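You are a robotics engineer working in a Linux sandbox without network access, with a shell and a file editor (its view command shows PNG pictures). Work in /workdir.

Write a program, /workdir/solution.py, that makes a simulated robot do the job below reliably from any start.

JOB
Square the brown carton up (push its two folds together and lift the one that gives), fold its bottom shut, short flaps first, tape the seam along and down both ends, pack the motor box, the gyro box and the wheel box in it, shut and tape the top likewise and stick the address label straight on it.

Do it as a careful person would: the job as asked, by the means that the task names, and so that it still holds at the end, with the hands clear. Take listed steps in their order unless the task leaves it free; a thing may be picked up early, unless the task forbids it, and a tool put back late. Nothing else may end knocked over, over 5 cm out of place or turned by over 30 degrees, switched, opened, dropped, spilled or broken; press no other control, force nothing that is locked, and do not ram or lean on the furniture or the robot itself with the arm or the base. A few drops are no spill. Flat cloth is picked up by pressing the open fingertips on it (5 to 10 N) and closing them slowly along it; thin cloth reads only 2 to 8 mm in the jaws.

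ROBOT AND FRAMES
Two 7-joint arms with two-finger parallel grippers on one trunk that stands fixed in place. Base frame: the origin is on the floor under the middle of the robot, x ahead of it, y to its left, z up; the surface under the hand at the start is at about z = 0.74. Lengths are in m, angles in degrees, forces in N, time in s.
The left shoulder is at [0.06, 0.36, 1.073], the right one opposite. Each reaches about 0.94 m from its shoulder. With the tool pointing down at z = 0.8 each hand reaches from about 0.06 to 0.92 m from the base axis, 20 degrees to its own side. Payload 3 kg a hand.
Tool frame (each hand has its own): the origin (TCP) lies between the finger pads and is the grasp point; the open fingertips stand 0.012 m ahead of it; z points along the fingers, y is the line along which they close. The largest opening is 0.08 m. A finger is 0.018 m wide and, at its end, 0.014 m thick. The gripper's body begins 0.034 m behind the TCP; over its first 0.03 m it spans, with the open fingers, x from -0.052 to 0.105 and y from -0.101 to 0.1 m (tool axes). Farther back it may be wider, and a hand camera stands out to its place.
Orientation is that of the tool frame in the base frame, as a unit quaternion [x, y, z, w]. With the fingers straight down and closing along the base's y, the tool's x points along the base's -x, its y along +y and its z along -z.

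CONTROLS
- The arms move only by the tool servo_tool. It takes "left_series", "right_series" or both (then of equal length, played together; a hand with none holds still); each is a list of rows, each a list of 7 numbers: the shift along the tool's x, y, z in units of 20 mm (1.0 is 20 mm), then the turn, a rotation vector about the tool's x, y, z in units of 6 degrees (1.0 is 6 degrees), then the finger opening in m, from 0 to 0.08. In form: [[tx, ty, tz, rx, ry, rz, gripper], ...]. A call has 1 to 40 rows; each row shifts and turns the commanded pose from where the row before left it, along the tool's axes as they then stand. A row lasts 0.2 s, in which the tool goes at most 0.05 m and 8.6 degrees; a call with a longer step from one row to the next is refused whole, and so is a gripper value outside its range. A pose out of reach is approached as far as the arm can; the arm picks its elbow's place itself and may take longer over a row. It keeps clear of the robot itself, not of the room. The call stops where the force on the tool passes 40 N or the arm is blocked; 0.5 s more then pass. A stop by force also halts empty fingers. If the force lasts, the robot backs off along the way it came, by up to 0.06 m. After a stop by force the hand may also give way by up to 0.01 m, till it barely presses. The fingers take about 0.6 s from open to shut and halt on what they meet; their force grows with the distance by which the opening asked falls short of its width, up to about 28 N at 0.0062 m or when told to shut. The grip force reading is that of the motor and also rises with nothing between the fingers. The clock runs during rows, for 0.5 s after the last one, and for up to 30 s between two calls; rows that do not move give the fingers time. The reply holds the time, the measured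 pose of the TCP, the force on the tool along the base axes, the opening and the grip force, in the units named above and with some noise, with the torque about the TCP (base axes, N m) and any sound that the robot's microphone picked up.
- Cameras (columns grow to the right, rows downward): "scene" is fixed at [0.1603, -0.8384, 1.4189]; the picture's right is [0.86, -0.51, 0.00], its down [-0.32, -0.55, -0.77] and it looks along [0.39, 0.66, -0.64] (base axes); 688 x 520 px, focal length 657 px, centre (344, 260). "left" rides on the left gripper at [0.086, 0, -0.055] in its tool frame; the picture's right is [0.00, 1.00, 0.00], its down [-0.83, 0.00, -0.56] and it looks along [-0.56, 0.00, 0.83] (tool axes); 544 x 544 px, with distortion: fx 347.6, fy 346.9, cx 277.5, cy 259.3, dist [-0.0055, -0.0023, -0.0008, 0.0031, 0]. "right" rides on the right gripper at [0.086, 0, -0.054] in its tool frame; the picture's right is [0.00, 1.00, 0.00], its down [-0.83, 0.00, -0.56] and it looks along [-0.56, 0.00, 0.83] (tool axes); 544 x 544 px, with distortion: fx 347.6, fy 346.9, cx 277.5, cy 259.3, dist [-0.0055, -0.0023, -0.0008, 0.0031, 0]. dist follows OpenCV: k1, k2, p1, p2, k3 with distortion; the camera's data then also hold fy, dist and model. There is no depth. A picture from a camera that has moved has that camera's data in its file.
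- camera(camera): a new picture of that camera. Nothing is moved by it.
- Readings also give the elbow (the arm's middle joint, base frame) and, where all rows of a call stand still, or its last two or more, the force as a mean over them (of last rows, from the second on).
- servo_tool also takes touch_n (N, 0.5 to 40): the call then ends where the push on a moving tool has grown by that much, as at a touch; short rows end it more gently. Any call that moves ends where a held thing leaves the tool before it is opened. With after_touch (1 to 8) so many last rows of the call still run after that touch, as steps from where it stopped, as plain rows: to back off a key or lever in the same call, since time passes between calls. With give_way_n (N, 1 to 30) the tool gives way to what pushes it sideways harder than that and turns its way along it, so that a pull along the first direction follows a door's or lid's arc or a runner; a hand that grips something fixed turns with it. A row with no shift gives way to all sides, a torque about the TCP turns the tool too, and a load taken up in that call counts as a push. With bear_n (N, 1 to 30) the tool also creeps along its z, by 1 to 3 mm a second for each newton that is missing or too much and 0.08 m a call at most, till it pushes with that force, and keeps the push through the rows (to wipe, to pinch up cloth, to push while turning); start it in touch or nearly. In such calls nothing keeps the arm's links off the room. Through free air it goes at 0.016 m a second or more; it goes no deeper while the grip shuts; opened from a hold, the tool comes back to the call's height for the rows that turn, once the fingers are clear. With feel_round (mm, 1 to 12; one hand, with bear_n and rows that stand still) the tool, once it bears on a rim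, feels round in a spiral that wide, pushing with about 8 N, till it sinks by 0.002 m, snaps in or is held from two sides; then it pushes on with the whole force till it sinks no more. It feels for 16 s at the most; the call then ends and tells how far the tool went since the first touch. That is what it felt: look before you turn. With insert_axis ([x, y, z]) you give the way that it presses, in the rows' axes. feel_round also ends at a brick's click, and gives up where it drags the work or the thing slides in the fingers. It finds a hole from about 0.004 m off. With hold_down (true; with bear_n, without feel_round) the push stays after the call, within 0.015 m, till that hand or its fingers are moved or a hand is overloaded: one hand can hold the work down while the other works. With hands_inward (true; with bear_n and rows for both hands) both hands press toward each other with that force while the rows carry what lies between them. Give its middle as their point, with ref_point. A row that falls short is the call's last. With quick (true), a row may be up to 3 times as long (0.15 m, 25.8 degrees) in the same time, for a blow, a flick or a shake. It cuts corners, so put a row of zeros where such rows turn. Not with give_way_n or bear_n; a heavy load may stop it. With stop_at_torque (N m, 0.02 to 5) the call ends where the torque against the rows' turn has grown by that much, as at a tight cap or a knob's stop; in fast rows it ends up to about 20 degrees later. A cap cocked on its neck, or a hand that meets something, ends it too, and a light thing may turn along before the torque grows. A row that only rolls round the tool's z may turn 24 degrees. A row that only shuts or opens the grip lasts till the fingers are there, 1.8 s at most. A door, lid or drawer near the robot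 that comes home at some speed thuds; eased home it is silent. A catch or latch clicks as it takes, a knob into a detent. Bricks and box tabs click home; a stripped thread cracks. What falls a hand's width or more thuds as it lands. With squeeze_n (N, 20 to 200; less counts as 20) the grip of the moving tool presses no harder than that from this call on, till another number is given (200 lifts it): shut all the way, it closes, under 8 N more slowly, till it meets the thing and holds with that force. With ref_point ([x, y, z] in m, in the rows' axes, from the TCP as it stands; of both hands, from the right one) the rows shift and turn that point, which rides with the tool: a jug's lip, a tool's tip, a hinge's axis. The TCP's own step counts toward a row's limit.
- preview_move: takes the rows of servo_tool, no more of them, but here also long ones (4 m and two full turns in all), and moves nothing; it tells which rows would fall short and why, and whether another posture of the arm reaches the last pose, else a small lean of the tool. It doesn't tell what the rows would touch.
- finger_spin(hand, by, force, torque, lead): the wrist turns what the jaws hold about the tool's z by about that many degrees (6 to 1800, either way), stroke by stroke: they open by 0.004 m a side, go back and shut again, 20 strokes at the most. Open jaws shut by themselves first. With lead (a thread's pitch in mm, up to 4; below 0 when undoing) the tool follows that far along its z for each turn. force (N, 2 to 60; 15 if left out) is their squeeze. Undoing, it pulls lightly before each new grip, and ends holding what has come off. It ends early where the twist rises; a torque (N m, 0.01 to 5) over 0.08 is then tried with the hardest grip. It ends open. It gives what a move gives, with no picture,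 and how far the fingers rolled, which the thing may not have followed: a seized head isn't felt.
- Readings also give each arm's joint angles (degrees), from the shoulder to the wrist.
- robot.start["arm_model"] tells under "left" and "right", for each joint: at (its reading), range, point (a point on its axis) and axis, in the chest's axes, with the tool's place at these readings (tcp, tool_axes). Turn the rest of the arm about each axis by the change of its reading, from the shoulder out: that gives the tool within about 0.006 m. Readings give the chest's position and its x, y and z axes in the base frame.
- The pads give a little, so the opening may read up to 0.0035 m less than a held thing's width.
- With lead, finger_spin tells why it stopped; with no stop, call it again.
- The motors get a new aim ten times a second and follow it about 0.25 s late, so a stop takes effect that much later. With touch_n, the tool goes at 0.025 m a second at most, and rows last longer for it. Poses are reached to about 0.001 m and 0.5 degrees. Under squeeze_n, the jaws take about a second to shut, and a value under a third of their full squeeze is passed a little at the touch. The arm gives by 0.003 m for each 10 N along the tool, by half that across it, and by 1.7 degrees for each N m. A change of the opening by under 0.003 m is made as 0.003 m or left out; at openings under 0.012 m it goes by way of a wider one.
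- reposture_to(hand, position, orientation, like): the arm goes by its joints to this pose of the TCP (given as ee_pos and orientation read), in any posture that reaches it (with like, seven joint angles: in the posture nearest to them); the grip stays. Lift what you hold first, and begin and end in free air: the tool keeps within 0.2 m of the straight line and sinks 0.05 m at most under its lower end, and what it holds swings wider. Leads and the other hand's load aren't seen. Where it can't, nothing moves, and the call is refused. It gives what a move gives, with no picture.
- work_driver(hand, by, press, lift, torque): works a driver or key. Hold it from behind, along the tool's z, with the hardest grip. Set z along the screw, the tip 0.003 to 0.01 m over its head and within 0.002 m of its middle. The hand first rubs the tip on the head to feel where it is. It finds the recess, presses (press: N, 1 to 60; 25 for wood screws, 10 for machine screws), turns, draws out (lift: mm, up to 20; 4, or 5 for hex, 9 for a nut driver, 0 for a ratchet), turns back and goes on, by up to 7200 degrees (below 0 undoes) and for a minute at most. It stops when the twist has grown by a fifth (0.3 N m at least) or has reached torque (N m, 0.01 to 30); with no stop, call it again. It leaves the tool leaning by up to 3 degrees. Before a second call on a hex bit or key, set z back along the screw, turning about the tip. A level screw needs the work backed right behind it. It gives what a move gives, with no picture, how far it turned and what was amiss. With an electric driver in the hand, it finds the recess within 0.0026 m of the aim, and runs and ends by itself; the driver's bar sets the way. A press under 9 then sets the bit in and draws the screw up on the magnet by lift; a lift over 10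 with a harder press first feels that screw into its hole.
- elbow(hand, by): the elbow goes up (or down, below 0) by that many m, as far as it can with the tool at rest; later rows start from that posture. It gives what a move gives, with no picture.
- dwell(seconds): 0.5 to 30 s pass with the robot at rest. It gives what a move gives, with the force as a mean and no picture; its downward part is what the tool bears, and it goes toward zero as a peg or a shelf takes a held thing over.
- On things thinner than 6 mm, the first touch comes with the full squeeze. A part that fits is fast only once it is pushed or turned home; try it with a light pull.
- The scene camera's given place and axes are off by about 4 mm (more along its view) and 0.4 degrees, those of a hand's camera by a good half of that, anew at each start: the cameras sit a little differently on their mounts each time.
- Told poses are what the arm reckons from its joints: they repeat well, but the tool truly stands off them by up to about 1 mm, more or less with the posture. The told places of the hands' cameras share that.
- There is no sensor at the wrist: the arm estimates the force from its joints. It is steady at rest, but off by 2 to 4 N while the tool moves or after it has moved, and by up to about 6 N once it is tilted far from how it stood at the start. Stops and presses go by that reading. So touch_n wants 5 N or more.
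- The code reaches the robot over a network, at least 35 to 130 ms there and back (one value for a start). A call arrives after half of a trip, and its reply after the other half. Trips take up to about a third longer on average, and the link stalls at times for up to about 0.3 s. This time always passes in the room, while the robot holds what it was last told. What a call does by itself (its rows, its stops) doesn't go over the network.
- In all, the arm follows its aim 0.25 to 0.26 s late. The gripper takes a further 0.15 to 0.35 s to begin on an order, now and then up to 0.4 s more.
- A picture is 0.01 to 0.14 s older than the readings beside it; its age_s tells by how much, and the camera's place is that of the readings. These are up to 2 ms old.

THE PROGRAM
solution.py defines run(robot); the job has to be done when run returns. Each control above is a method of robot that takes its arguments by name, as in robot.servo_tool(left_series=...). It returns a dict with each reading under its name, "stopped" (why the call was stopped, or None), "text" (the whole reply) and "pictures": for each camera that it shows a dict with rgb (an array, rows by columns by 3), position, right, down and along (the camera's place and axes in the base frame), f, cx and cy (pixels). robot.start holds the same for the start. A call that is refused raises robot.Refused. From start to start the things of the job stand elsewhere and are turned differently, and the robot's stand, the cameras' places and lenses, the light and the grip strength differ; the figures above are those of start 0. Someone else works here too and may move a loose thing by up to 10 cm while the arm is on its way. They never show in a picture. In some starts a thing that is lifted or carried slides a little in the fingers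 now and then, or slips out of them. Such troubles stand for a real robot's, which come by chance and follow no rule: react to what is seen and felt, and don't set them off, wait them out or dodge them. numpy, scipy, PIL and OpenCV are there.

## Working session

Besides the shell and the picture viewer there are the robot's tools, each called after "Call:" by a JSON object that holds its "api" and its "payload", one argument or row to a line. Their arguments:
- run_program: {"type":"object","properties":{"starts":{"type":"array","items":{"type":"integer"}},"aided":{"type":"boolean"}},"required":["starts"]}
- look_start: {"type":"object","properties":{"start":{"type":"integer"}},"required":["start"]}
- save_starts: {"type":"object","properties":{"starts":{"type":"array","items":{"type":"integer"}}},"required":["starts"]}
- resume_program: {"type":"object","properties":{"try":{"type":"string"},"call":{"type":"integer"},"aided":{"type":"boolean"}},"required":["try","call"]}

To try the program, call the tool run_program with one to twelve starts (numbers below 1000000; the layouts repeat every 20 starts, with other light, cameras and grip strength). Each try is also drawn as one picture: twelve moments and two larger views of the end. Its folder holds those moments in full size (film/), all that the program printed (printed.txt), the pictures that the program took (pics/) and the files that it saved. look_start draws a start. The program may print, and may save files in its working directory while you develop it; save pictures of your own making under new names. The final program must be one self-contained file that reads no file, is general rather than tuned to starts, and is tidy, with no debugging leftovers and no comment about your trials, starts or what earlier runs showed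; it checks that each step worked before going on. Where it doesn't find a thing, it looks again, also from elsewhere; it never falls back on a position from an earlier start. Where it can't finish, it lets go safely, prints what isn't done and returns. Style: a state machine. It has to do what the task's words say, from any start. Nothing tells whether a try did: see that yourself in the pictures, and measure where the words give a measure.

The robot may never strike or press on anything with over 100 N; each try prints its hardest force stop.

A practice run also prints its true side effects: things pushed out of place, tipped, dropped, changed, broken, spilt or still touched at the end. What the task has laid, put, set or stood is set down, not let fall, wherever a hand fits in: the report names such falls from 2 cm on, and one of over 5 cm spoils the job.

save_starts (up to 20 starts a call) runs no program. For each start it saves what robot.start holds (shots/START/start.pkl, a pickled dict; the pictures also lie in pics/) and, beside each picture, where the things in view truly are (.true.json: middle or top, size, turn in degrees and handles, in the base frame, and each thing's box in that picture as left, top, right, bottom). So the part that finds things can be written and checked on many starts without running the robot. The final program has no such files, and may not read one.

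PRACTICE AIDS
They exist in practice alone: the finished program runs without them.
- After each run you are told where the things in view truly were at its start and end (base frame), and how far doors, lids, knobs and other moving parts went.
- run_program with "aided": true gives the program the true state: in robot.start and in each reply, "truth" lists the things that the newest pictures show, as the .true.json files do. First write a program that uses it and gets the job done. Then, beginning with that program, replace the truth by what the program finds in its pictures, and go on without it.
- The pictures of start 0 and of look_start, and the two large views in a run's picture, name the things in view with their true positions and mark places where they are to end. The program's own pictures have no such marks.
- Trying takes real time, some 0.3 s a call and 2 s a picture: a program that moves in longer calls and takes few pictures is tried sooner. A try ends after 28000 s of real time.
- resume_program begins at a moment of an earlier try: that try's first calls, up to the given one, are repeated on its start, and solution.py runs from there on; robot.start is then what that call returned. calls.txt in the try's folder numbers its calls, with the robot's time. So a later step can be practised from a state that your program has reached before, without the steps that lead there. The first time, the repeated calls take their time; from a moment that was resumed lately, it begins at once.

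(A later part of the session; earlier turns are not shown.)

```bash
cd /workdir; cat src/c_moves.py src/d_eyes.py
```

```text
# ---------------------------------------------------------------- where the hands go
# Each function gives hand poses in the frame of the thing that is worked on.

NEAR_EDGE, FAR_EDGE = vec(0.009, 0, 0.012), vec(-0.009, 0, 0.012)  # of the fingertips, as from the camera
GUN_GRIP = Pose(ORIGIN, np.diag([-1.0, 1, -1]))
CLAMP_OPENING, SHORT_OPENING = 0.03, 0.055
GRASP_SLACK = 0.02  # by which the jaws are wider than a box
FAR_LEAN = 15  # of the gun at the carton's far end


def leaning(push, degrees, camera):
    """Fingers down and tipped toward push; camera tells the side on which the camera rides."""
    return axes(push * sin(degrees) - Z * cos(degrees), camera)


def at(frame, beats):
    """Turns a list of {hand: pose in that frame} into {hand: list of poses in the base frame}."""
    return {hand: [frame @ beat[hand] for beat in beats] for hand in beats[0]}


def backstop(rise=0.0):
    """The left fingertips behind the flat carton's left fold."""
    return put(FAR_EDGE, vec(-FLAT_LENGTH - 0.0075, 0, rise), leaning(X, 5, -X))


def at_fold(x, z):
    """The right fingertips at the flat carton's right fold."""
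    return put(NEAR_EDGE, vec(x, 0, z), leaning(-X, 20, -X))


def at_both_folds():
    return {LEFT: backstop(0.007), RIGHT: at_fold(FLAT_LENGTH + 0.01, 0.0082)}


def opening_arc(angle):
    """Where the right fold is led while the walls stand at that angle, and how the backstop rises.

    Past the ride angle the left wall leans on the left hand's body, and the carton slides away from it.
    """
    ride, arm = 49.7, 0.0625
    leaned = np.clip(angle, ride, 98)
    x = 0.138 + 2 * WIDTH * (cos(angle) - 1) + np.interp(angle, (10, 30), (0, 0.008)) + arm * (cos(ride) - cos(leaned))
    z = 0.0082 + 2 * WIDTH * (sin(angle) - 0.035) - np.interp(angle, (50, 60), (0, 0.002))
    return x, z, arm * (sin(leaned) - sin(ride))


def tube_hold(gap, rise=0.0):
    """Both hands from above on the end walls of the squared tube, which lies with its top flaps toward y."""
    reach = LENGTH + BOARD + gap
    return {LEFT: put(FAR_EDGE, vec(-reach, 0, 0.042 + rise), leaning(X, 20, -X)),
            RIGHT: put(NEAR_EDGE, vec(reach, 0, 0.042 + rise), leaning(-X, 20, -X))}


def tube_clamp(gap):
    """Both hands from the sides on the tube's end walls, rolled so that they can tip it a quarter turn."""
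    down = Y * sin(55) - Z * cos(55)
    return {hand: put(NEAR_EDGE, vec(0, -0.018, 0.038) - inward * (LENGTH + BOARD + gap),
                      axes(inward * cos(18) + down * sin(18), inward))
            for hand, inward in ((LEFT, X), (RIGHT, -X))}


def flap_pinch(rise=0.0):
    """The right hand astride the upright right long flap."""
    return Pose(vec(0, -WIDTH - BOARD / 2, LONG_HINGE + FLAP - 0.016 + rise), DOWN)



def on_short_flaps(inside, height):
    """Each hand astride an end wall, its inner fingertip that far inside and above the hinge."""
    beat = {}
    for hand, inward in ((LEFT, X), (RIGHT, -X)):
        R = leaning(inward, 18, SIDE[hand] * Y) @ turned(Y, -18)
        finger = vec(0, math.copysign(SHORT_OPENING / 2, R[:, 1] @ inward), 0.012)
        beat[hand] = put(finger, inward * (inside - LENGTH) + Z * (SHORT_HINGE + height), R)
    return beat


def on_long_flaps(angle, rise=0.0):
    """The fingertips on the outside of the long flaps, folded in by that angle."""
    beat = {}
    for hand in HANDS:
        inward = -SIDE[hand] * Y
        R = leaning(inward, 22, -inward)
        along, face = inward * sin(angle) + Z * cos(angle), Z * sin(angle) - inward * cos(angle)
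        reach = FLAP * along + 0.019 * R[:, 2] if angle < -22 else 0.048 * along
        point = -inward * WIDTH + Z * (LONG_HINGE + rise) + reach + BOARD * face - SIDE[hand] * 0.02 * X
        beat[hand] = put(FAR_EDGE, point, R)
    return beat


def in_long_flaps(angle, rise=0.0):
    """The fingertips on the inside of the long flaps, folded in by that angle."""
    beat = {}
    for hand in HANDS:
        inward = -SIDE[hand] * Y
        point = (-inward * WIDTH + Z * (LONG_HINGE + rise) - SIDE[hand] * 0.02 * X
                 + 0.05 * (inward * sin(angle) + Z * cos(angle)))
        beat[hand] = put(NEAR_EDGE, point, leaning(inward, 20, -inward))
    return beat


def on_both_short_flaps(rise):
    """The left fingertips on both short flaps, out of the right long flap's sweep."""
    return put(NEAR_EDGE, vec(0, 0.04, SHORT_HINGE + rise), leaning(-Y, 12, Y))


def box_grip(size, rise=0.0):
    """A hand on the box's upper rim, a little toward the end at which its camera rides."""
    return Pose(vec(-0.014, 0, size[2] / 2 + 0.003 + rise), DOWN)


def in_carton(end, height):
    """A hand between the short flaps, toward that end (1 is far, -1 near), its camera toward the other."""
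    return Pose(vec(0.029 * end, 0, height), axes(-Z, -end * X))


def across_seam(rise):
    """The left fingertips on both long flaps, near the robot's end, the wrist away from the right arm."""
    push = vec(cos(50), -sin(50), 0)
    return put(NEAR_EDGE, vec(-0.06, 0, LID + rise), leaning(push, 30, -push))


def beside_seam(rise):
    """The left fingertips on the left edge of the lid, out of the gun's way."""
    return put(NEAR_EDGE, vec(-0.01, 0.058, LID + rise), leaning(-Y, 30, Y))


def gun_at(x, z, lean):
    """The gun with its roller there, running toward the robot, its handle leaning back by that angle."""
    nose, roll = -Z * cos(lean) - X * sin(lean), X * cos(lean) - Z * sin(lean)
    return put(ROLLER, vec(x, 0, z), np.column_stack([nose, roll, np.cross(nose, roll)]))


def gun_way(*stations):
    """Poses of the gun through stations of (x, z, lean), close enough to keep the roller on its line."""
    poses = []
    for start, stop in zip(stations, stations[1:]):
        start, stop = vec(*start), vec(*stop)
        size = max(math.hypot(*(stop - start)[:2]) / 0.007, abs(stop[2] - start[2]) / 3, 1)
        poses += [gun_at(*(start + share * (stop - start))) for share in span(0, 1, 1 / size)]
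    return poses


def side_clamp(lean, gap):
    """Both hands on the long walls of the carton standing upright, leaning from above by that angle.

    With a lean below 0 they lean from below, and the fingertips' other edge bears.
    """
    beat = {}
    for hand in HANDS:
        inward = -SIDE[hand] * Y
        R = axes(inward * cos(lean) - Z * sin(lean), Z)
        edge, height = (NEAR_EDGE, 0.022) if lean >= 0 else (FAR_EDGE, 0.004)
        beat[hand] = put(edge, height * Z - inward * (WIDTH + BOARD + gap), R)
    return beat


CAMERA = Pose(vec(0.086, 0, -0.055), Rotation.from_matrix(
    np.column_stack([Y, vec(-0.828, 0, -0.561), vec(-0.561, 0, 0.828)])).as_matrix())


def viewpoint(target, bearing, elevation, distance):
    """The hand whose camera sees the target from that bearing, clear of its own fingers."""
    back = vec(cos(bearing), sin(bearing), 0)
    eye = target + distance * (back * cos(elevation) + Z * sin(elevation))
    along = -back * cos(elevation - 8) - Z * sin(elevation - 8)
    return Pose(eye, axes(along, np.cross(back, Z))) @ CAMERA.inverse()



def on_label(x, z, pitch):
    """The left hand holding the label by the end from which the frame's x runs."""
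    return Pose(vec(x, 0, z), axes(X * cos(pitch) - Z * sin(pitch), Y))


def label_press(x, z, lean=0):
    """The right fingertips side by side on the label, leaning away from the left hand."""
    return put(NEAR_EDGE if lean else 0.012 * Z, vec(x, 0, z), leaning(-X, lean, X))

# ---------------------------------------------------------------- seeing

def ramp(value, low, high):
    """0 at low, 1 at high."""
    return np.clip((value - low) / (high - low), 0, 1)


def corners(low, high):
    return np.stack(np.meshgrid(*zip(low, high)), -1).reshape(-1, 3)


def closed(image, size):
    return cv2.morphologyEx(image, cv2.MORPH_CLOSE, cv2.getStructuringElement(cv2.MORPH_ELLIPSE, (size, size)))


# How well a pixel's redness, yellowness and brightness suit a colour.
COLOURS = {
    "card": lambda r, y, b: ramp(r, 0.04, 0.11) * ramp(y, 0.07, 0.15) * ramp(r, 0.5, 0.42) * np.maximum(ramp(y, 0.52, 0.44), ramp(b, -0.8, -0.65)),
    "red": lambda r, y, b: ramp(r - np.maximum(y, 0), 0.15, 0.3),
    "motor box": lambda r, y, b: ramp(-r - y, 0.15, 0.27),
    "gyro box": lambda r, y, b: ramp(y - r, 0.12, 0.28) * ramp(r, -0.02, -0.1),
    "wheel box": lambda r, y, b: np.maximum(ramp(r, 0.42, 0.5), ramp(r - y / 2, 0.09, 0.15)) * ramp(y, -0.02, 0.03),
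    "dark": lambda r, y, b: ramp(b, -0.4, -0.6) * ramp(np.abs(r + 0.04), 0.16, 0.1) * ramp(np.abs(y + 0.05), 0.2, 0.13),
    "white": lambda r, y, b: ramp(b, -0.55, -0.35) * ramp(np.hypot(r, y), 0.2, 0.1),
    "tape": lambda r, y, b: ramp(r, 0.24, 0.3),
}


class View:
    """A hand camera's picture, with its colours taken relative to the white table."""

    def __init__(self, picture, opening):
        self.eye = Pose(vec(*picture["position"]), np.column_stack([picture[axis] for axis in ("right", "down", "along")]))
        self.focal, self.centre = vec(picture["f"], picture.get("fy", picture["f"])), vec(picture["cx"], picture["cy"])
        self.dist = vec(*picture.get("dist", [0] * 5))
        rgb = np.asarray(picture["rgb"], np.float32)
        self.rgb = rgb
        light = np.log(cv2.GaussianBlur(rgb, (0, 0), 0.8) + 8)
        red, yellow, bright = light[..., 0] - light[..., 1], light[..., 1] - light[..., 2], light[..., 1]
        pale = (np.abs(red - 0.05) < 0.14) & (np.abs(yellow - 0.1) < 0.17) & (bright > np.percentile(bright, 97) - 0.5)
        white = pale & (rgb.max(2) < 250)
        if white.sum() < 2000:
            white = bright >= np.percentile(bright, 90)
        self.red, self.yellow = red - np.median(red[white]), yellow - np.median(yellow[white])
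        self.bright = bright - np.median(bright[pale | white])
        self.free = np.ones(bright.shape, np.uint8)
        hand = self.eye @ CAMERA.inverse()
        for part in [corners((-0.013, opening / 2 - 0.003, -0.034), (0.014, opening / 2 + 0.03, 0.016)) * vec(1, side, 1) for side in (-1, 1)] + [corners((-0.02, -0.1, -0.04), (0.023, 0.1, -0.033))]:
            cv2.fillConvexPoly(self.free, cv2.convexHull(self.pixels(hand(part)).astype(np.int32)), 0)
        self.maps = {}

    def votes(self, colour):
        """1 where that colour shows, -1 where it doesn't, 0 behind the fingers."""
        if colour not in self.maps:
            match = COLOURS[colour](self.red, self.yellow, self.bright).astype(np.float32)
            if colour in BOXES:
                match = closed(match, 2 * int(3.2 / (self.eye.p[2] - TABLE)) + 1)
            self.maps[colour] = (2 * match - 1) * self.free
        return self.maps[colour]

    def pixels(self, points):
        local = (points - self.eye.p) @ self.eye.R
        xy = local[..., :2] / np.maximum(local[..., 2:], 0.01)
        k1, k2, p1, p2, _ = self.dist
        r2 = np.minimum((xy ** 2).sum(-1, keepdims=True), 2)
        tangential = vec(p2, p1)
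        return (xy * (1 + k1 * r2 + k2 * r2 ** 2 + 2 * (xy @ tangential)[..., None]) + r2 * tangential) * self.focal + self.centre

    def sample(self, image, points):
        """The image's values at those points; nan where they aren't seen."""
        pixels = self.pixels(points).astype(np.float32)
        rows = pixels.reshape(-1, pixels.shape[-2], 2)
        image = np.where(self.free, image, np.float32("nan"))
        return cv2.remap(image, rows, None, cv2.INTER_LINEAR, borderValue=math.nan).reshape(pixels.shape[:-1])

    def count(self, colour, parts):
        """The sum of the votes within the outline of those convex parts, and the outline's area."""
        outlines = [self.pixels(part) for part in parts]
        points, size = np.vstack(outlines), self.free.shape[::-1]
        low, high = (np.clip(corner, 0, size).astype(int) for corner in (points.min(0), points.max(0) + 2))
        if (high <= low).any():
            return 0.0, 0
        mask = np.zeros((high - low)[::-1], np.uint8)
        for outline in outlines:
            cv2.fillConvexPoly(mask, cv2.convexHull((16 * (outline - low)).astype(np.int32)), 1, shift=4)
        area = cv2.countNonZero(mask)
        return cv2.mean(self.votes(colour)[low[1]:high[1], low[0]:high[0]], mask)[0] * area, area


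def mosaic(views, image, xs, ys, z):
    """Each view's image on a level plane: rows along x, columns along y."""
    points = np.stack(np.meshgrid(xs, ys, [z], indexing="ij"), -1)[:, :, 0]
    return np.array([view.sample(image(view), points) for view in views])


def mean_seen(images):
    seen = np.isfinite(images)
    return np.where(seen, images, 0).sum(0) / np.maximum(seen.sum(0), 1)


def spots(views, colour, z, radius, xs, ys, count=2):
    """Where, within those ranges, most of a disc at that height has the colour."""
    step = 0.004
    xs, ys = np.arange(*xs, step), np.arange(*ys, step)
    image = mean_seen(mosaic(views, lambda view: view.votes(colour) + 1, xs, ys, z)).astype(np.float32)
    size = 2 * round(radius / step) + 1
    image = cv2.filter2D(image, -1, cv2.getStructuringElement(cv2.MORPH_ELLIPSE, (size, size)).astype(np.float32), borderType=cv2.BORDER_CONSTANT)
    found, least = [], image.max() / 2
    while len(found) < count and image.max() > least:
        i, j = np.unravel_index(image.argmax(), image.shape)
        found.append(vec(xs[i], ys[j], 0))
        cv2.circle(image, (int(j), int(i)), size, 0, -1)
    return found


def agreement(views, layers):
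    """The votes for a model, given as layers of (colour, weight, convex parts), and the most that there could be."""
    counts = [(weight * votes, max(weight, 0) * area) for colour, weight, parts in layers for view in views
              for votes, area in [view.count(colour, parts)]]
    return np.sum(counts, 0)


def fit(views, model, guesses, steps):
    """The model's values that suit the views best, and how well they do (1 at best)."""
    loss = lambda values: -agreement(views, model(*values))[0]
    values = vec(*min(guesses, key=loss))
    for scale in (1, 0.4, 0.12):
        simplex = values + scale * np.vstack([np.zeros(len(values)), np.diag(steps)])
        values = minimize(loss, values, method="Nelder-Mead", options=dict(initial_simplex=simplex, maxfev=22 * len(values))).x
    votes, most = agreement(views, model(*values))
    return values, votes / max(most, 1)


def find(views, name, shape, z, starts, least, yaws):
    """The pose of a rigid thing whose middle is near one of the starts."""
    model = lambda x, y, yaw: [(colour, weight, [place(x, y, z, yaw)(part) for part in parts]) for colour, weight, parts in shape]
    fits = [fit(views, model, [(*start[:2], yaw) for yaw in yaws], (0.012, 0.012, 8)) for start in starts]
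    (x, y, yaw), quality = max(fits, key=lambda fitted: agreement(views, model(*fitted[0]))[0], default=(ORIGIN, 0))
    QUAL[name] = quality
    if quality < least:
        raise Unseen(name)
    return place(x, y, z, wrap(yaw))
QUAL={}

WORK_X = (0.2, 0.9)


def find_flat(views):
    """The flat carton, its x toward the fold that is farther from the slits in its upper layer."""
    shape = [("card", 1, [corners((-FLAT_LENGTH, -FLAT_WIDTH, 0.002), (FLAT_LENGTH, FLAT_WIDTH, 0.009))])]
    flat = find(views, "carton", shape, TABLE, spots(views, "card", TABLE + 0.01, 0.12, WORK_X, (-0.55, 0.15), 1), 0.7, range(0, 180, 10))

    def slit(pose):
        points = np.stack(np.meshgrid(np.linspace(-0.037, -0.018, 20), np.r_[-0.1:-0.055:10j, 0.055:0.1:10j], [0.01]), -1)[:, :, 0]
        profiles = np.array([view.sample(view.bright, pose(points)) for view in views])
        return mean_seen((profiles.max(2) - profiles.min(2)).ravel())

    QUAL['slit']=sorted(float(slit(p)) for p in (flat, flat @ twist(Z, 180)))
    return max((flat, flat @ twist(Z, 180)), key=slit)


GUN_SHAPE = [("red", 1, [corners((-0.101, -0.011, -0.012), (0.025, 0.011, 0.014)), ROLL + circle(0.037, 24) + 0.029 * Z])]


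def find_gun(views, xs=WORK_X, ys=(-0.7, -0.2)):
    about_hub = [(colour, weight, [part - ROLL for part in parts]) for colour, weight, parts in GUN_SHAPE]
    hubs = spots(views, "red", GUN_HEIGHT + 0.029, 0.037, xs, ys)
    return find(views, "tape gun", about_hub, GUN_HEIGHT, hubs, 0.5, range(-180, 180, 6)) @ place(*-ROLL)


LABEL = corners((-0.045, -0.03, 0), (0.045, 0.03, 0))
FEEDER_TOP, LABEL_ON_FEEDER = TABLE + 0.075, place(-0.038, 0, 0)


def find_feeder(views, xs=WORK_X, ys=(-0.25, 0.35)):
    """The label feeder with a label on it; its x runs away from the end where the label sticks out."""
    label, body = LABEL_ON_FEEDER(LABEL), corners((-0.059, -0.06, -0.075), (0.059, 0.06, 0))
    shape = [("dark", 1, [body, label]), ("dark", -2, [label])]
    return find(views, "label feeder", shape, FEEDER_TOP, spots(views, "dark", TABLE + 0.05, 0.06, xs, ys, 3), 0.4, range(-180, 180, 10))


def find_box(views, name, xs=WORK_X, ys=(-0.3, 0.35), floor=TABLE):
    size = BOXES[name]
    return find(views, name, [(name, 1, [corners(-size / 2, size / 2)])], floor + size[2] / 2,
                spots(views, name, floor + size[2], 0.03, xs, ys), 0.35, range(0, 180, 15))
```

```bash
cd /workdir; cat src/e_room.py
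```

```text
# ---------------------------------------------------------------- where there is room

def frame_points(low, high, step=0.016):
    """Points along the edges of a box."""
    lines = [np.linspace(a, b, math.ceil((b - a) / step) + 1) for a, b in zip(low, high)]
    points = np.stack(np.meshgrid(*lines), -1).reshape(-1, 3)
    return points[(np.isclose(points, low) | np.isclose(points, high)).sum(1) >= 2]


def hand_points(opening):
    """The outline of a hand: fingers, palm, motor, camera and wrist."""
    finger = frame_points((-0.009, opening / 2, -0.034), (0.009, opening / 2 + 0.015, 0.012))
    return np.vstack([finger, finger * vec(1, -1, 1),
                      frame_points((-0.019, -0.102, -0.15), (0.019, 0.102, -0.036)),
                      frame_points((-0.052, -0.016, -0.078), (-0.026, 0.016, -0.034)),
                      frame_points((0.067, -0.013, -0.075), (0.105, 0.013, -0.036)),
                      frame_points((-0.042, -0.042, -0.26), (0.042, 0.042, -0.1), 0.04)])


def swept(frame, beats, opening):
    """The outlines of the hands at all those beats."""
    return np.vstack([(frame @ pose)(hand_points(opening)) for beat in beats for pose in beat.values()])


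def underside(*clouds):
    """The lowest of those points in each small square of the table."""
    points = np.vstack(clouds)
    points = points[np.argsort(points[:, 2])]
    return points[np.unique(np.round(points[:, :2] / 0.008), axis=0, return_index=True)[1]]


def footprint(half_x, half_y):
    """Points on the table, closely along a rectangle's rim and more sparsely within."""
    inner = np.meshgrid(span(-half_x, half_x, 0.025), span(-half_y, half_y, 0.025), [TABLE])
    return np.vstack([frame_points((-half_x, -half_y, TABLE), (half_x, half_y, TABLE), 0.01),
                      np.stack(inner, -1).reshape(-1, 3)])


def grid(xs, ys):
    """Shifts on the table, a centimetre apart, within those two ranges."""
    return np.stack(np.meshgrid(*(np.arange(low, high + 0.005, 0.01) for low, high in (xs, ys)), [0]), -1).reshape(-1, 3)


def level(pose):
    return place(*pose.p[:2], 0, pose.yaw)


def between(stops):
    """Poses close together on the way through those stops."""
    return [a.blend(b, share) for a, b in zip(stops, stops[1:])
            for share in span(0, 1, 1 / max(np.linalg.norm(b.p - a.p) / 0.012, a.angle_to(b) / 4, 1))]


class Block(NamedTuple):
    """An upright prism on the table: a rectangle about the pose, widened by a radius."""
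    pose: Pose
    half: tuple
    top: float
    radius: float = 0.0

    def clearance(self, points, shifts=ORIGIN[None]):
        """How near those points come, for each of the shifts."""
        points = points[points[:, 2] < TABLE + self.top + ENOUGH]
        offsets = (points[:, :2] - self.pose.p[:2]) @ self.pose.R[:2, :2]
        x, y = (np.abs(offsets[:, i] + shifts[:, :2] @ self.pose.R[:2, i:i + 1]) - self.half[i] for i in (0, 1))
        aside = np.hypot(np.maximum(x, 0), np.maximum(y, 0)) + np.minimum(np.maximum(x, y), 0) - self.radius
        above = points[:, 2] - TABLE - self.top
        distance = np.hypot(np.maximum(aside, 0), np.maximum(above, 0)) + np.minimum(np.maximum(aside, above), 0)
        return distance.min(1, initial=ENOUGH)


class Plan(NamedTuple):
    way: list
    points: np.ndarray  # all that moves there, in the base frame
    score: float


ENOUGH, SCANT = 0.02, 0.006  # clearances: more than the one is no better, less than the other is a risk
SHIFT_COST = 0.009  # the clearance that it is worth to leave a box where it lies


def worth(clearance):
    return clearance + 3 * np.minimum(clearance - SCANT, 0)


class Room:
    """What stands on the table, as last seen, and the choice of places for the work."""

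    def __init__(self, front, left, leaflet, gun, feeder, boxes):
        self.front, self.left, self.leaflet = front, left, leaflet
        self.gun, self.feeder, self.boxes = gun, feeder, boxes
        self.right = gun.p[1] - 0.07

    def box_blocks(self, but=None):
        return [Block(box, BOXES[name][:2] / 2, BOXES[name][2]) for name, box in self.boxes.items() if name != but]

    def clearance(self, points, shifts=ORIGIN[None], also=()):
        """How near those points come to anything but the boxes, for each of the shifts."""
        gun = self.gun
        blocks = [Block(self.feeder, (0.059, 0.06), 0.075), Block(self.feeder @ place(-0.06, 0, 0), (0.023, 0.03), 0.076),
                  Block(gun @ place(*ROLL), (0, 0), 0.058, ROLL_RADIUS), Block(gun @ place(-0.035, 0, 0), (0.066, 0.012), 0.043),
                  Block(gun @ place(0.11, -0.02, 0), (0.097, 0.026), 0.058),
                  Block(place(0.6, self.right - 0.5, 0), (0.5, 0.5), 0.06), *also]
        ahead = (self.leaflet - points[:, 0]) * cos(LEAFLET_LEAN) + (points[:, 2] - TABLE) * sin(LEAFLET_LEAN)
        return np.min([ahead.min() - shifts[:, 0] * cos(LEAFLET_LEAN)] + [block.clearance(points, shifts) for block in blocks], 0)

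    def on_table(self, points, shifts):
        """How far those points stay from the table's edges, for each of the shifts."""
        return np.minimum(points[:, 0].min() + shifts[:, 0] - self.front, self.left - points[:, 1].max() - shifts[:, 1])

    def judge(self, points, shifts, least, tidying):
        """The worth of the clearance; while tidying, a box in the way counts as the cost of shifting it."""
        least, cost = np.minimum(least, self.clearance(points, shifts)), 0
        for block in self.box_blocks():
            clear = block.clearance(points, shifts)
            shifted = tidying & (clear < SCANT)
            least, cost = np.where(shifted, least, np.minimum(least, clear)), cost + SHIFT_COST * shifted
        return worth(least) - cost

    def places(self, body, feet, shifts, yaws, dislike, tidying, count=1):
        """The best places for a body that stands on those feet."""
        found = []
        for yaw in yaws:
            turn = twist(Z, yaw)
            score = self.judge(turn(body), shifts, self.on_table(turn(feet), shifts), tidying) - dislike(shifts, yaw)
            found += [(score[i], turn.shifted(shifts[i])) for i in np.argsort(-score)[:max(1, count // 4)]]
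        found.sort(key=lambda entry: -entry[0])
        return [Plan([pose], pose(body), score) for score, pose in found[:count]]

    def place_to_square(self, flat, tidying=False):
        """The way of the flat carton to where both hands can get at its folds."""
        flat, sheet = level(flat), footprint(FLAT_LENGTH, FLAT_WIDTH)
        body = underside(sheet, swept(place(0, 0, TABLE), [at_both_folds()], 0.04))
        feet = np.vstack([footprint(FLAT_LENGTH - 0.01, 0.05), footprint(FLAT_LENGTH + 0.025, 0.03)])

        def dislike(shifts, yaw):
            cramped = np.maximum(0.44 + 0.002 * max(-95 - yaw, 0) - shifts[:, 0], 0)
            effort = np.linalg.norm(shifts - flat.p, axis=1) + 0.002 * abs(wrap(yaw - flat.yaw))
            return 0.04 * effort + 0.3 * cramped + 4e-5 * max(abs(yaw - TIP_YAW) - 7, 0)

        plans = []
        lies_free = self.judge(flat(sheet), ORIGIN[None], SCANT, False)[0]
        for plan in self.places(body, feet, grid((0.42, 0.6), (-0.32, -0.1)), range(-122, -36, 5), dislike, tidying, 40):
            goal = plan.way[0]
            for way in ([goal], [Pose(goal.p, flat.R), goal], [Pose(flat.p, goal.R), goal]):
                trail = np.vstack([pose(sheet) for pose in between([flat, *way])])
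                squeeze = self.judge(trail, ORIGIN[None], SCANT, False)[0] - lies_free
                plans.append(Plan(way, underside(plan.points, trail), plan.score + min(squeeze, 0) / 2 - 1e-4 * len(way)))
        return max(plans, key=lambda plan: plan.score)

    def place_to_tip(self, tube, tidying=False):
        """Where the tube is taken from the sides: as it lies, if that will do."""
        tube, sheet = level(tube), footprint(0.1, FLAT_WIDTH)
        body = underside(sheet, swept(place(0, 0, ON_SIDE), [tube_clamp(0), tube_clamp(0.018)], CLAMP_OPENING))
        dislike = lambda shifts, yaw: awkward_tip(shifts, yaw) + 0.02 * np.linalg.norm(shifts - tube.p, axis=1)
        best, = self.places(body, sheet * vec(1, 0.5, 1), grid((0.45, 0.58), (-0.3, -0.06)), (-98, TIP_YAW, -86), dislike, tidying)
        here, = self.places(body, sheet * vec(1, 0.5, 1), tube.p[None], [tube.yaw], dislike, tidying)
        return here if here.score > best.score - 0.008 else best

    def place_to_stand(self, tidying=False):
        """Where the tube is stood on its top flaps and can be turned round."""
        body = underside(footprint(0.11, 0.08), circle(0.125) + TABLE * Z,
                         swept(place(0, 0, ON_FLAPS) @ twist(X, -90), [tube_clamp(0), tube_clamp(0.018)], CLAMP_OPENING))
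        dislike = lambda shifts, yaw: awkward_tip(shifts, yaw) + 0.02 * np.linalg.norm(shifts - WORK_MIDDLE, axis=1)
        return self.places(body, circle(0.115), grid((0.45, 0.58), (-0.31, -0.06)), (-98, TIP_YAW, -86), dislike, tidying)[0]

    def bench(self, end, tidying=False):
        """Where the carton stands while that end is shut and taped."""
        carton = place(0, 0, ON_FLAPS if end == "bottom" else ON_BOTTOM)
        gun = np.vstack([ROLL + circle(ROLL_RADIUS) + side * 0.029 * Z for side in (-1, 1)] + [ROLLER + circle(0.012)])
        clouds = [footprint(0.1, 0.072), (carton @ gun_at(LENGTH + 0.025, LID - TAIL, FAR_LEAN))(gun)]
        if end == "bottom":
            clouds += [circle(0.125) + TABLE * Z,
                       swept(carton @ twist(Y, 180), [side_clamp(-45, 0), side_clamp(-45, 0.02)], 0.06)]
        else:
            clouds += [swept(carton, [side_clamp(30, 0), side_clamp(30, 0.02), on_long_flaps(-75), in_long_flaps(-85)], 0.06)]
        peeling = Block(self.feeder @ place(-0.155, -0.015, 0), (0.095, 0.045), 0.0)

        def dislike(shifts, yaw):
            x, y = (shifts - WORK_MIDDLE).T[:2]
            handy = 16 - 115 * x + 55 * y - 180 * y ** 2
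            in_the_way = ENOUGH - peeling.clearance(twist(Z, yaw)(clouds[0]), shifts) if end == "top" else 0
            return 0.0012 * np.maximum(np.abs(yaw - handy) - 2, 0) + 0.03 * np.hypot(x, y) + 0.3 * np.maximum(-0.045 - x, 0) + in_the_way

        return self.places(underside(*clouds), footprint(0.11, 0.08), grid((0.45, 0.58), (-0.31, -0.05)), range(-6, 28, 3), dislike, tidying)[0]

    def grasps(self, name, box, carton, shifts=ORIGIN[None]):
        """Both ways round to take that box, each with the hand's clearance for each of the shifts."""
        size, found = BOXES[name], []
        for frame in (box, box @ twist(Z, 180)):
            hand = place(*frame.p[:2], TABLE + size[2] / 2, frame.yaw) @ box_grip(size)
            clear = self.clearance(underside(hand(hand_points(size[1] + GRASP_SLACK))), shifts,
                                   self.box_blocks(name) + [open_carton(carton)])
            found.append((hand, clear - strain(LEFT, hand.shifted(shifts.mean(0)))))
        return found

    def grasp(self, name, carton):
        hand, clear = max(self.grasps(name, self.boxes[name], carton), key=lambda grasp: grasp[1][0])
        return hand, clear[0]

    def shift_of(self, name, carton, keep_clear, also):
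        """The way to slide a box to where it is out of the way and can be taken, with the touch and opening for it."""
        size, box = BOXES[name], level(self.boxes[name])
        body, blocks = footprint(*size[:2] / 2), self.box_blocks(name) + also
        shifts = grid((box.p[0] - 0.16, box.p[0] + 0.16), (box.p[1] - 0.08, box.p[1] + 0.16))
        goals = []
        for by in range(-90, 91, 15):
            turn = twist(Z, box.yaw + by)
            least = np.min([self.clearance(turn(body), shifts, blocks), self.on_table(turn(body), shifts),
                            Block(turn, size[:2] / 2, size[2]).clearance(keep_clear, -shifts),
                            np.maximum(*(clear for _, clear in self.grasps(name, turn, carton, shifts)))], 0)
            score = worth(least) - 0.06 * np.linalg.norm(shifts - box.p, axis=1) - 5e-5 * abs(by)
            goals += [(score[i], turn.shifted(shifts[i])) for i in np.argsort(-score)[:6]]
        options = []
        lies_free = min(self.clearance(box(body), also=blocks)[0], SCANT)
        for score, goal in goals:
            way = [box, *between([box, goal])]
            trail = self.clearance(np.vstack([pose(body) for pose in way]), also=blocks)[0] - lies_free
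            for spin in range(0, 360, 90):
                opening = size[1 - spin // 90 % 2] - 0.032
                touch = Pose(vec(0, 0, TABLE + size[2] + 0.012), turned(Z, spin) @ DOWN)
                hand = np.vstack([(pose @ touch)(hand_points(opening)) for pose in way[::3] + way[-1:]])
                clear = self.clearance(hand, also=blocks)[0] - max(strain(LEFT, pose @ touch) for pose in (box, goal))
                options.append((score + 3 * min(trail, 0) + worth(min(clear, 0.01)) + 0.02 * opening, [box, goal], touch, opening))
        return max(options, key=lambda option: option[0])[1:]


WORK_MIDDLE = vec(0.52, -0.17, 0)
TIP_YAW = -92


def awkward_tip(shifts, yaw):
    """How much the wrists are cramped when they tip the tube there."""
    x, y = shifts.T[:2]
    outside = np.maximum(0.47 - x, 0) + np.maximum(x - 0.58, 0) + np.maximum(np.abs(y + 0.17) - 0.12, 0)
    return 0.4 * outside + 0.0015 * np.maximum(np.abs(yaw - TIP_YAW - 35 * (y + 0.19)) - 6, 0)


def strain(hand, pose):
    """A cost, as a loss of clearance, for a wrist far from the middle of its range."""
    angle = abs(wrist_angle(hand, pose)[0] - WRIST_MIDDLE)
    return 1e-5 * angle + 0.002 * max(angle - 135, 0)


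def open_carton(carton):
    return Block(carton, (0.102, 0.128), 0.16)
```

```bash
cd /workdir; cat src/f_job.py
```

```text
# ---------------------------------------------------------------- the job

class Roller:
    """Leads the tape gun's roller over the carton and learns from its touch where it truly is."""

    def __init__(self, arms, carton, hold, station):
        self.arms, self.carton, self.hold, self.station = arms, carton, hold, station
        self.offset = ORIGIN

    def go(self, *stations):
        way = [self.carton @ pose.shifted(self.offset) @ self.hold for pose in gun_way(self.station, *stations)]
        self.arms.move({RIGHT: way + way[-1:]})
        self.station = stations[-1]
        print('   roller', self.arms.robot.n, np.round(vec(*self.station) * [1e3, 1e3, 1], 1), 'give', np.round(1e3 * self.give(), 1), 'off', np.round(1e3 * self.offset, 1), np.round(self.arms.force(RIGHT) @ self.carton.R), self.arms.gap(RIGHT), self.arms.heard[-30:])

    def give(self):
        """How far the roller stays behind its aim, in the carton's axes."""
        roller = self.hold.inverse()(ROLLER)
        return (self.arms.pose(RIGHT)(roller) - self.arms.aim[RIGHT](roller)) @ self.carton.R

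    def bear(self, normal):
        """Presses the roller on the face with that normal, neither too lightly nor too hard."""
        wanted, share = (0.0048, 1.0) if normal[2] else (0.0065, 0.9)
        for _ in range(5):
            excess = self.give() @ normal - wanted
            if abs(excess) < 0.0013:
                return
            self.offset = self.offset + normal * np.clip(excess / share, -0.006, 0.012)
            self.go(self.station)
        raise Trouble("the roller did not find the carton")

    def clear_corner(self):
        """Raises the roller till the far wall no longer holds it back."""
        for _ in range(5):
            if self.give()[0] < 0.0005:
                return
            self.offset = self.offset + 0.004 * Z
            self.go(self.station)
        raise Trouble("the roller did not get over the edge")


class Job:
    """The state machine: each state does one step, checks it and returns the next state."""

    def __init__(self, robot):
        self.robot = robot
        self.arms = Arms(robot)
        self.end = "bottom"
        self.bench = place(0.52, -0.17, 0, 14)

    # -- helpers

    def look(self, poses):
        self.arms.travel(poses, opening=0.08)
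        return [View(self.robot.camera(camera=hand), hand) for hand in poses]

    def look_around(self, target, distance=0.33):
        return self.look({hand: viewpoint(target, 130 * SIDE[hand], 48, distance) for hand in HANDS})

    def work(self, frame, beats, **options):
        return self.arms.move(at(frame, beats), **options)

    def reach(self, frame, beat, **options):
        self.arms.travel({hand: frame @ pose for hand, pose in beat.items()}, **options)

    def slide(self, hand, touch, way, opening):
        """Presses the fingertips on a thing and draws it along; touch is the hand's pose in its frames."""
        arms = self.arms
        arms.travel({hand: (way[0] @ touch).shifted(0.03 * Z)}, opening=opening)
        arms.shift([hand], -0.027 * Z, step=0.01)
        arms.shift([hand], -0.008 * Z, step=0.003); peek(self, None, tag='press')
        arms.move({hand: [(frame @ touch).shifted(-0.005 * Z) for frame in way]}, step=0.01, turn=4); peek(self, None, tag='slid')
        arms.shift([hand], 0.04 * Z, step=0.015)

    def see_carton(self):
        self.carton, self.flaps = find_carton(self.look_around(self.carton.p), self.carton)

    # -- states

    def survey(self):
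        views = self.look({hand: viewpoint(vec(0.5, y, TABLE), 180, 65, 0.45) for hand, y in ((LEFT, 0.05), (RIGHT, -0.33))})
        self.flat = find_flat(views)
        self.gun = find_gun(views)
        return self.square_up

    def square_up(self):
        arms, flat = self.arms, self.flat
        start = {LEFT: backstop(0.007), RIGHT: at_fold(FLAT_LENGTH + 0.01, 0.0082)}
        self.reach(flat, {hand: pose.shifted(0.05 * Z) for hand, pose in start.items()}, opening=0.04)
        self.work(flat, [start], step=0.02)
        self.work(flat, [{LEFT: backstop(-0.007)}], step=0.002, touch_n=6)
        level = (flat.inverse() @ arms.aim[LEFT]).p[2] - backstop().p[2] + 0.0003
        print("level", level)
        self.work(flat, [{LEFT: backstop(level), RIGHT: at_fold(0.138, 0.0082)}], step=0.004)
        beats = [{LEFT: backstop(level + rise), RIGHT: at_fold(x, z)} for x, z, rise in map(opening_arc, span(2, 98, 2))]
        self.work(flat, beats[:24])
        self.work(flat, beats[24:])
        away = [beats[-1][LEFT].shifted(by) for by in (-0.02 * X, -0.03 * X + 0.08 * Z, -0.08 * X + 0.22 * Z)]
        self.work(flat, [{LEFT: pose} for pose in away])
        bend = lambda angles: [{RIGHT: at_fold(*opening_arc(angle)[:2])} for angle in angles]
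        self.work(flat, bend(span(98, 130, 2))); peek(self, 'left')
        arms.dwell(10); peek(self, 'left')
        self.work(flat, bend(span(130, 90, 5))); peek(self, 'left')
        arms.shift([RIGHT], flat.R @ vec(0.02, 0, 0.05), step=0.01)
        self.tube = flat @ place(-0.03, 0, 0.071)
        return self.stand_up

    def stand_up(self):
        arms = self.arms
        self.tube, angle = find_tube(self.look_around(self.tube.p), self.tube)
        tube = self.tube
        self.reach(tube.shifted(0.1 * Z), tube_clamp(0.04), opening=0.03)
        self.work(tube, [tube_clamp(0.02)])
        self.work(tube, [tube_clamp(-0.004)], step=0.004)
        self.work(tube.shifted(0.08 * Z), [tube_clamp(-0.004)], step=0.01)
        goal = place(*self.bench.p[:2], ON_FLAPS, -90)
        ways = [tube.shifted(0.08 * Z).blend(goal.shifted(0.04 * Z), share) @ twist(X, -90 * share) for share in span(0, 1, 1 / 18)]
        arms.move({hand: [frame @ pose for frame in ways] for hand, pose in tube_clamp(-0.004).items()})
        stood = goal @ twist(X, -90)
        self.work(stood, [tube_clamp(-0.004)], step=0.006)
        self.work(stood, [tube_clamp(0.03)], step=0.006)
        self.work(stood.shifted(0.15 * Z), [tube_clamp(0.05)])
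        self.carton = goal @ twist(Z, 180)
        return self.turn_to_bench

    def turn_to_bench(self):
        arms = self.arms
        self.see_carton()
        carton, goal = self.carton, self.bench.shifted(ON_FLAPS * Z)
        arms.travel({LEFT: PARK[LEFT], RIGHT: carton @ flap_pinch(0.06)}, opening=0.03)
        self.work(carton, [{RIGHT: flap_pinch()}], step=0.02)
        arms.grip(RIGHT, 0)
        arms.move({RIGHT: [carton.blend(goal, share) @ flap_pinch(0.012) for share in np.linspace(0, 1, 14)]})
        self.work(goal, [{RIGHT: flap_pinch()}], step=0.004)
        arms.grip(RIGHT, 0.025)
        self.work(goal, [{RIGHT: flap_pinch(0.07)}])
        self.carton = goal
        return self.fold_short_flaps

    def fold_short_flaps(self):
        arms = self.arms
        self.see_carton()
        carton = self.carton
        arms.park(); joints(self)
        arms.travel({RIGHT: carton @ on_short_flaps(-0.018, 0.1)[RIGHT]}, opening=SHORT_OPENING)
        arms.travel({LEFT: carton @ on_short_flaps(-0.018, 0.1)[LEFT]}, opening=SHORT_OPENING); joints(self)
        self.work(carton, [on_short_flaps(-0.016, 0.042)], step=0.02)
        self.work(carton, [on_short_flaps(0.03, 0.042), on_short_flaps(0.03, -0.01)], step=0.006); peek(self)
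        self.work(carton, [on_short_flaps(0.026, -0.022)], step=0.004); peek(self)
        self.work(carton, [on_short_flaps(0.02, -0.03)], step=0.004); peek(self)
        self.work(carton, [on_short_flaps(0.012, -0.035)], step=0.004); peek(self)
        arms.dwell(6); peek(self)
        self.work(carton, [on_short_flaps(0.026, -0.022), on_short_flaps(0.03, -0.01), on_short_flaps(0.03, 0.05)], step=0.008); peek(self)
        self.work(carton, [on_short_flaps(-0.01, 0.1)])
        arms.travel({LEFT: PARK[LEFT]})
        return self.fold_long_flaps

    def fold_long_flaps(self):
        arms = self.arms
        self.see_carton()
        carton = self.carton
        first = min(self.flaps["left"], self.flaps["right"]) - 14
        self.reach(carton, on_long_flaps(first, 0.07), opening=0.06)
        self.work(carton, [on_long_flaps(first)], step=0.02)
        last = first
        for a in (20, 40, 60, 92):
            self.work(carton, [on_long_flaps(angle) for angle in span(last, a, 5)]); last = a; peek(self)
        arms.dwell(4)
        self.work(carton, [on_long_flaps(angle) for angle in span(92, 30, 10)] + [on_long_flaps(25, 0.08)])
        return self.take_gun

    def take_gun(self):
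        arms = self.arms
        self.see_carton()
        carton = self.carton
        self.gun = find_gun(self.look({RIGHT: viewpoint(self.gun(0.06 * X), 180, 62, 0.36)}))
        hand = self.gun @ GUN_GRIP
        arms.travel({LEFT: carton @ across_seam(0.08), RIGHT: hand.shifted(0.06 * Z)}, opening=0.06)
        arms.move({LEFT: [carton @ across_seam(-0.012)], RIGHT: [hand]}, step=0.006)
        arms.grip(RIGHT, 0)
        arms.shift([RIGHT], 0.05 * Z, step=0.02)
        self.hold = GUN_GRIP
        return self.tape

    def tape(self):
        arms, carton = self.arms, self.carton
        end, top = LENGTH + BOARD, LID
        arms.travel({RIGHT: (carton @ gun_at(end - 0.02, top + 0.07, 0) @ self.hold).shifted(-0.18 * carton.R[:, 1])}, height=1.1)
        arms.move({RIGHT: [carton @ gun_at(end + 0.03, top + 0.06, 10) @ self.hold]}, step=0.03)
        roller = Roller(arms, carton, self.hold, (end + 0.03, top + 0.06, 10))
        roller.go((end + 0.025, top - TAIL, 25), (end + 0.005, top - TAIL, 25))
        roller.bear(X)
        roller.go((end + 0.005, top - 0.003, 25), (end + 0.005, top + 0.013, 25))
        roller.clear_corner()
        roller.go((end - 0.002, top + 0.013, 25), (end - 0.002, top + 0.0065, 25))
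        roller.bear(Z)
        roller.go((end - 0.075, top + 0.0065, 20))
        self.work(carton, [{LEFT: across_seam(0.05)}], step=0.015)
        self.work(carton, [{LEFT: across_seam(0.05).shifted(0.1 * Y)}, {LEFT: beside_seam(0.04).shifted(0.04 * Y)}, {LEFT: beside_seam(0.01)}], opening=0.08)
        self.work(carton, [{LEFT: beside_seam(-0.009)}], step=0.005)
        roller.go((-0.03, top + 0.007, -10), (-end + 0.02, top + 0.0055, -40), (-end + 0.008, top + 0.0055, -47))
        roller.bear(Z)
        roller.go((-end + 0.002, top + 0.0055, -50), (-end - 0.007, top + 0.009, -55), (-end - 0.013, top + 0.002, -55),
                  (-end - 0.011, top - 0.006, -55), (-end - 0.004, top - 0.012, -55))
        roller.bear(-X)
        arms.heard = ""
        roller.go((-end - 0.004, top - TAIL, -55), (-end - 0.004, top - TAIL, -46))
        for lean in range(-42, -29, 4):
            if "snap" in arms.heard:
                break
            roller.go((-end - 0.004, top - TAIL, lean))
        roller.go((-end - 0.03, top - TAIL, -35), (-end - 0.035, top + 0.05, -20), (-end, top + 0.08, 0))
        self.work(carton, [{LEFT: beside_seam(0.05)}])
        return self.put_gun_back

    def put_gun_back(self):
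        arms = self.arms
        hand = self.gun @ self.hold
        arms.move({RIGHT: [arms.aim[RIGHT].shifted(vec(0.1, -0.15, 0))]})
        arms.travel({LEFT: PARK[LEFT], RIGHT: hand.shifted(0.06 * Z)}, height=1.1)
        arms.move({RIGHT: [hand]}, step=0.008)
        arms.grip(RIGHT, 0.05)
        arms.shift([RIGHT], 0.08 * Z)
        return self.turn_over if self.end == "bottom" else self.take_label

    def turn_over(self):
        arms = self.arms
        self.see_carton()
        upright = self.carton @ twist(Y, 180)
        self.reach(upright.shifted(0.1 * Z), side_clamp(-45, 0.04), opening=0.06); peek(self, None)
        self.work(upright, [side_clamp(-45, 0.02)], step=0.02)
        self.work(upright, [side_clamp(-45, -0.006)], step=0.004); peek(self, 'scene')
        high = place(*self.bench.p[:2], 0.96, self.bench.yaw)
        goal = self.bench.shifted(ON_BOTTOM * Z)
        self.work(high @ twist(Y, 180), [side_clamp(-45, -0.006)], step=0.015); peek(self, 'scene')
        self.work(high @ twist(Y, 180), [side_clamp(lean, -0.006) for lean in span(-45, -1, 5)]); peek(self, 'scene')
        for a, b in ((-180, -90), (-90, 0)):
            beats = [{hand: twist(Y, angle) @ pose for hand, pose in side_clamp(-1, -0.006).items()} for angle in span(a, b, 6)]
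            self.work(high, beats); peek(self, 'scene'); print([arms.reading[h + '_joint angles'] for h in HANDS])
        self.work(high, [side_clamp(lean, -0.006) for lean in span(0, 30, 5)]); peek(self, 'scene')
        self.work(goal.shifted(0.02 * Z), [side_clamp(30, -0.006)], step=0.015); peek(self, 'scene')
        self.work(goal, [side_clamp(30, -0.006)], step=0.004); peek(self, 'scene')
        self.work(goal, [side_clamp(30, 0.03)], step=0.006)
        self.work(goal.shifted(0.16 * Z), [side_clamp(30, 0.07)])
        self.carton, self.end = goal, "top"
        self.see_carton()
        return self.splay

    def splay(self):
        arms, carton = self.arms, self.carton
        self.reach(carton, in_long_flaps(16, 0.05), opening=0.06)
        self.work(carton, [in_long_flaps(16)], step=0.01)
        self.work(carton, [in_long_flaps(angle) for angle in span(16, -85, 6)]); peek(self)
        arms.dwell(5)
        self.work(carton, [in_long_flaps(angle) for angle in span(-85, -15, 10)] + [in_long_flaps(-15, 0.07)])
        self.see_carton()
        arms.travel({RIGHT: PARK[RIGHT]})
        self.waiting = list(BOXES)
        return self.pack

    def pack(self):
        arms, carton = self.arms, self.carton
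        name = self.waiting[0]
        size, end = BOXES[name], -1 if name == "motor box" else 1
        box = find_box(self.look({LEFT: viewpoint(vec(0.5, 0.1, TABLE), 180, 70, 0.4)}), name)
        if name == "wheel box" and box.p[0] > 0.5:
            self.slide(LEFT, Pose(vec(0, 0, size[2] / 2 + 0.012), box.R.T @ DOWN), [box, box.shifted(vec(-0.04, 0.03, 0))], 0.014)
            return self.pack
        box = min((box, box @ twist(Z, 180)), key=lambda pose: abs(wrist_angle(LEFT, pose @ box_grip(size))[0] - WRIST_MIDDLE))
        arms.travel({LEFT: box @ box_grip(size, 0.05)}, opening=0.07)
        self.work(box, [{LEFT: box_grip(size)}], step=0.015)
        arms.grip(LEFT, 0); peek(self, None, tag=name)
        arms.travel({LEFT: carton @ in_carton(end, 0.17)}, height=1.0)
        self.work(carton, [{LEFT: in_carton(end, 0.06)}], step=0.02); peek(self, 'scene')
        self.work(carton, [{LEFT: in_carton(end, 0.012)}], step=0.005); T = peek(self, 'left'); print(T.get(name))
        arms.grip(LEFT, size[1] + 0.006); T = peek(self, 'left'); print(T.get(name))
        self.work(carton, [{LEFT: in_carton(end, 0.16)}], step=0.02); T = peek(self, 'left'); print(T.get(name))
        self.waiting.pop(0)
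        return self.pack if self.waiting else self.fold_top_shorts

    def fold_top_shorts(self):
        arms = self.arms
        self.see_carton()
        carton = self.carton
        arms.park(); joints(self)
        arms.travel({RIGHT: carton @ on_short_flaps(-0.018, 0.1)[RIGHT]}, opening=SHORT_OPENING)
        arms.travel({LEFT: carton @ on_short_flaps(-0.018, 0.1)[LEFT]}, opening=SHORT_OPENING); joints(self)
        self.work(carton, [on_short_flaps(-0.016, 0.042)], step=0.02)
        self.work(carton, [on_short_flaps(0.03, 0.042), on_short_flaps(0.03, -0.007)], step=0.006); peek(self)
        arms.dwell(5)
        self.work(carton, [on_short_flaps(0.03, 0.05)], step=0.008); peek(self)
        self.work(carton, [on_short_flaps(-0.01, 0.1)])
        arms.travel({LEFT: PARK[LEFT]})
        return self.fold_top_longs

    def fold_top_longs(self):
        arms = self.arms
        self.see_carton()
        carton = self.carton
        first = min(self.flaps["left"], self.flaps["right"]) - 14
        self.reach(carton, {LEFT: on_both_short_flaps(0.09), RIGHT: on_long_flaps(first, 0.08)[RIGHT].shifted(-0.01 * Y)}, opening=0.08)
        self.work(carton, [{LEFT: on_both_short_flaps(-0.004), RIGHT: on_long_flaps(first)[RIGHT]}], step=0.008); peek(self, 'left', 'right', 'scene')
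        last = first
        for a in (-20, 10, 30, 55):
            self.work(carton, [{RIGHT: on_long_flaps(angle)[RIGHT]} for angle in span(last, a, 5)]); last = a; peek(self)
        self.work(carton, [{LEFT: on_both_short_flaps(0.09).shifted(0.02 * Y)}], step=0.015); peek(self)
        first -= 6
        self.work(carton, [{LEFT: on_long_flaps(first, 0.08)[LEFT].shifted(0.01 * Y)}, {LEFT: on_long_flaps(first)[LEFT]}], step=0.015); peek(self)
        last = first
        for a in (-20, 10, 55):
            self.work(carton, [{LEFT: on_long_flaps(angle)[LEFT]} for angle in span(last, a, 5)]); last = a; peek(self)
        self.work(carton, [on_long_flaps(angle) for angle in span(55, 92, 5)]); peek(self)
        arms.dwell(4)
        self.work(carton, [on_long_flaps(angle) for angle in span(92, 30, 10)] + [on_long_flaps(25, 0.08)]); peek(self)
        return self.take_gun

    def take_label(self):
        arms = self.arms
        arms.park()
        self.label = L = place(0.63, 0.109, 0.815, -59 + 90)
        arms.travel({LEFT: L @ on_label(-0.085, 0.04, 38), RIGHT: viewpoint(L.p, -75, 25, 0.33)}, opening=0.05); joints(self)
        self.work(L, [{LEFT: on_label(-0.07, 0.012, 38)}], step=0.02)
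        self.work(L, [{LEFT: on_label(-0.034, 0.012, 38)}], step=0.006); T = peek(self, 'left'); print(T.get('address label'))
        arms.grip(LEFT, 0); T = peek(self, 'left'); print(T.get('address label'))
        self.work(L, [{LEFT: on_label(-0.03, 0.04, 38)}, {LEFT: on_label(-0.02, 0.09, 38)}], step=0.006); T = peek(self, 'right', 'left'); print(T.get('address label'), arms.pose(LEFT))
        return self.stick_label

    def stick_label(self):
        arms = self.arms
        spot = self.carton @ place(0, 0.0355, LID)
        def say(*cams):
            T = peek(self, *cams).get('address label')
            if T: print('      label', np.round(1e3 * spot.inverse()(T['centre']), 1), wrap(T['yaw'] + 90 - spot.yaw), T['tilt'], np.round(1e3 * (vec(*T['foot_top_z']) - spot.p[2]), 1))
        arms.travel({RIGHT: viewpoint(spot.p, spot.yaw - 80, 20, 0.3)})
        arms.travel({LEFT: spot @ on_label(-0.011, 0.09, 42)}, height=1.0); joints(self); say('right')
        for x, z, pitch in ((-0.011, 0.063, 42), (-0.021, 0.05, 45), (-0.028, 0.035, 49), (-0.0314, 0.021, 52)):
            self.work(spot, [{LEFT: on_label(x, z, pitch)}], step=0.004); say('right')
        arms.travel({RIGHT: spot @ label_press(0.06, 0.05, 35)}, opening=0.02, height=1.0); joints(self)
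        self.work(spot, [{RIGHT: label_press(0.03, 0.012, 35)}], step=0.01)
        self.work(spot, [{RIGHT: label_press(0.03, -0.004, 35)}], step=0.004); say('left', 'scene')
        arms.grip(LEFT, 0.008); say('left')
        self.work(spot, [{LEFT: on_label(-0.045, 0.024, 52)}], step=0.004); say('left')
        self.work(spot, [{LEFT: on_label(-0.07, 0.03, 52)}], step=0.004); say('left')
        self.work(spot, [{LEFT: on_label(-0.12, 0.09, 52)}], step=0.02); say('left')
        self.work(spot, [{RIGHT: label_press(0.03, 0.03, 35)}], step=0.01); say('left')
        return self.press_label

    def press_label(self):
        return None
```

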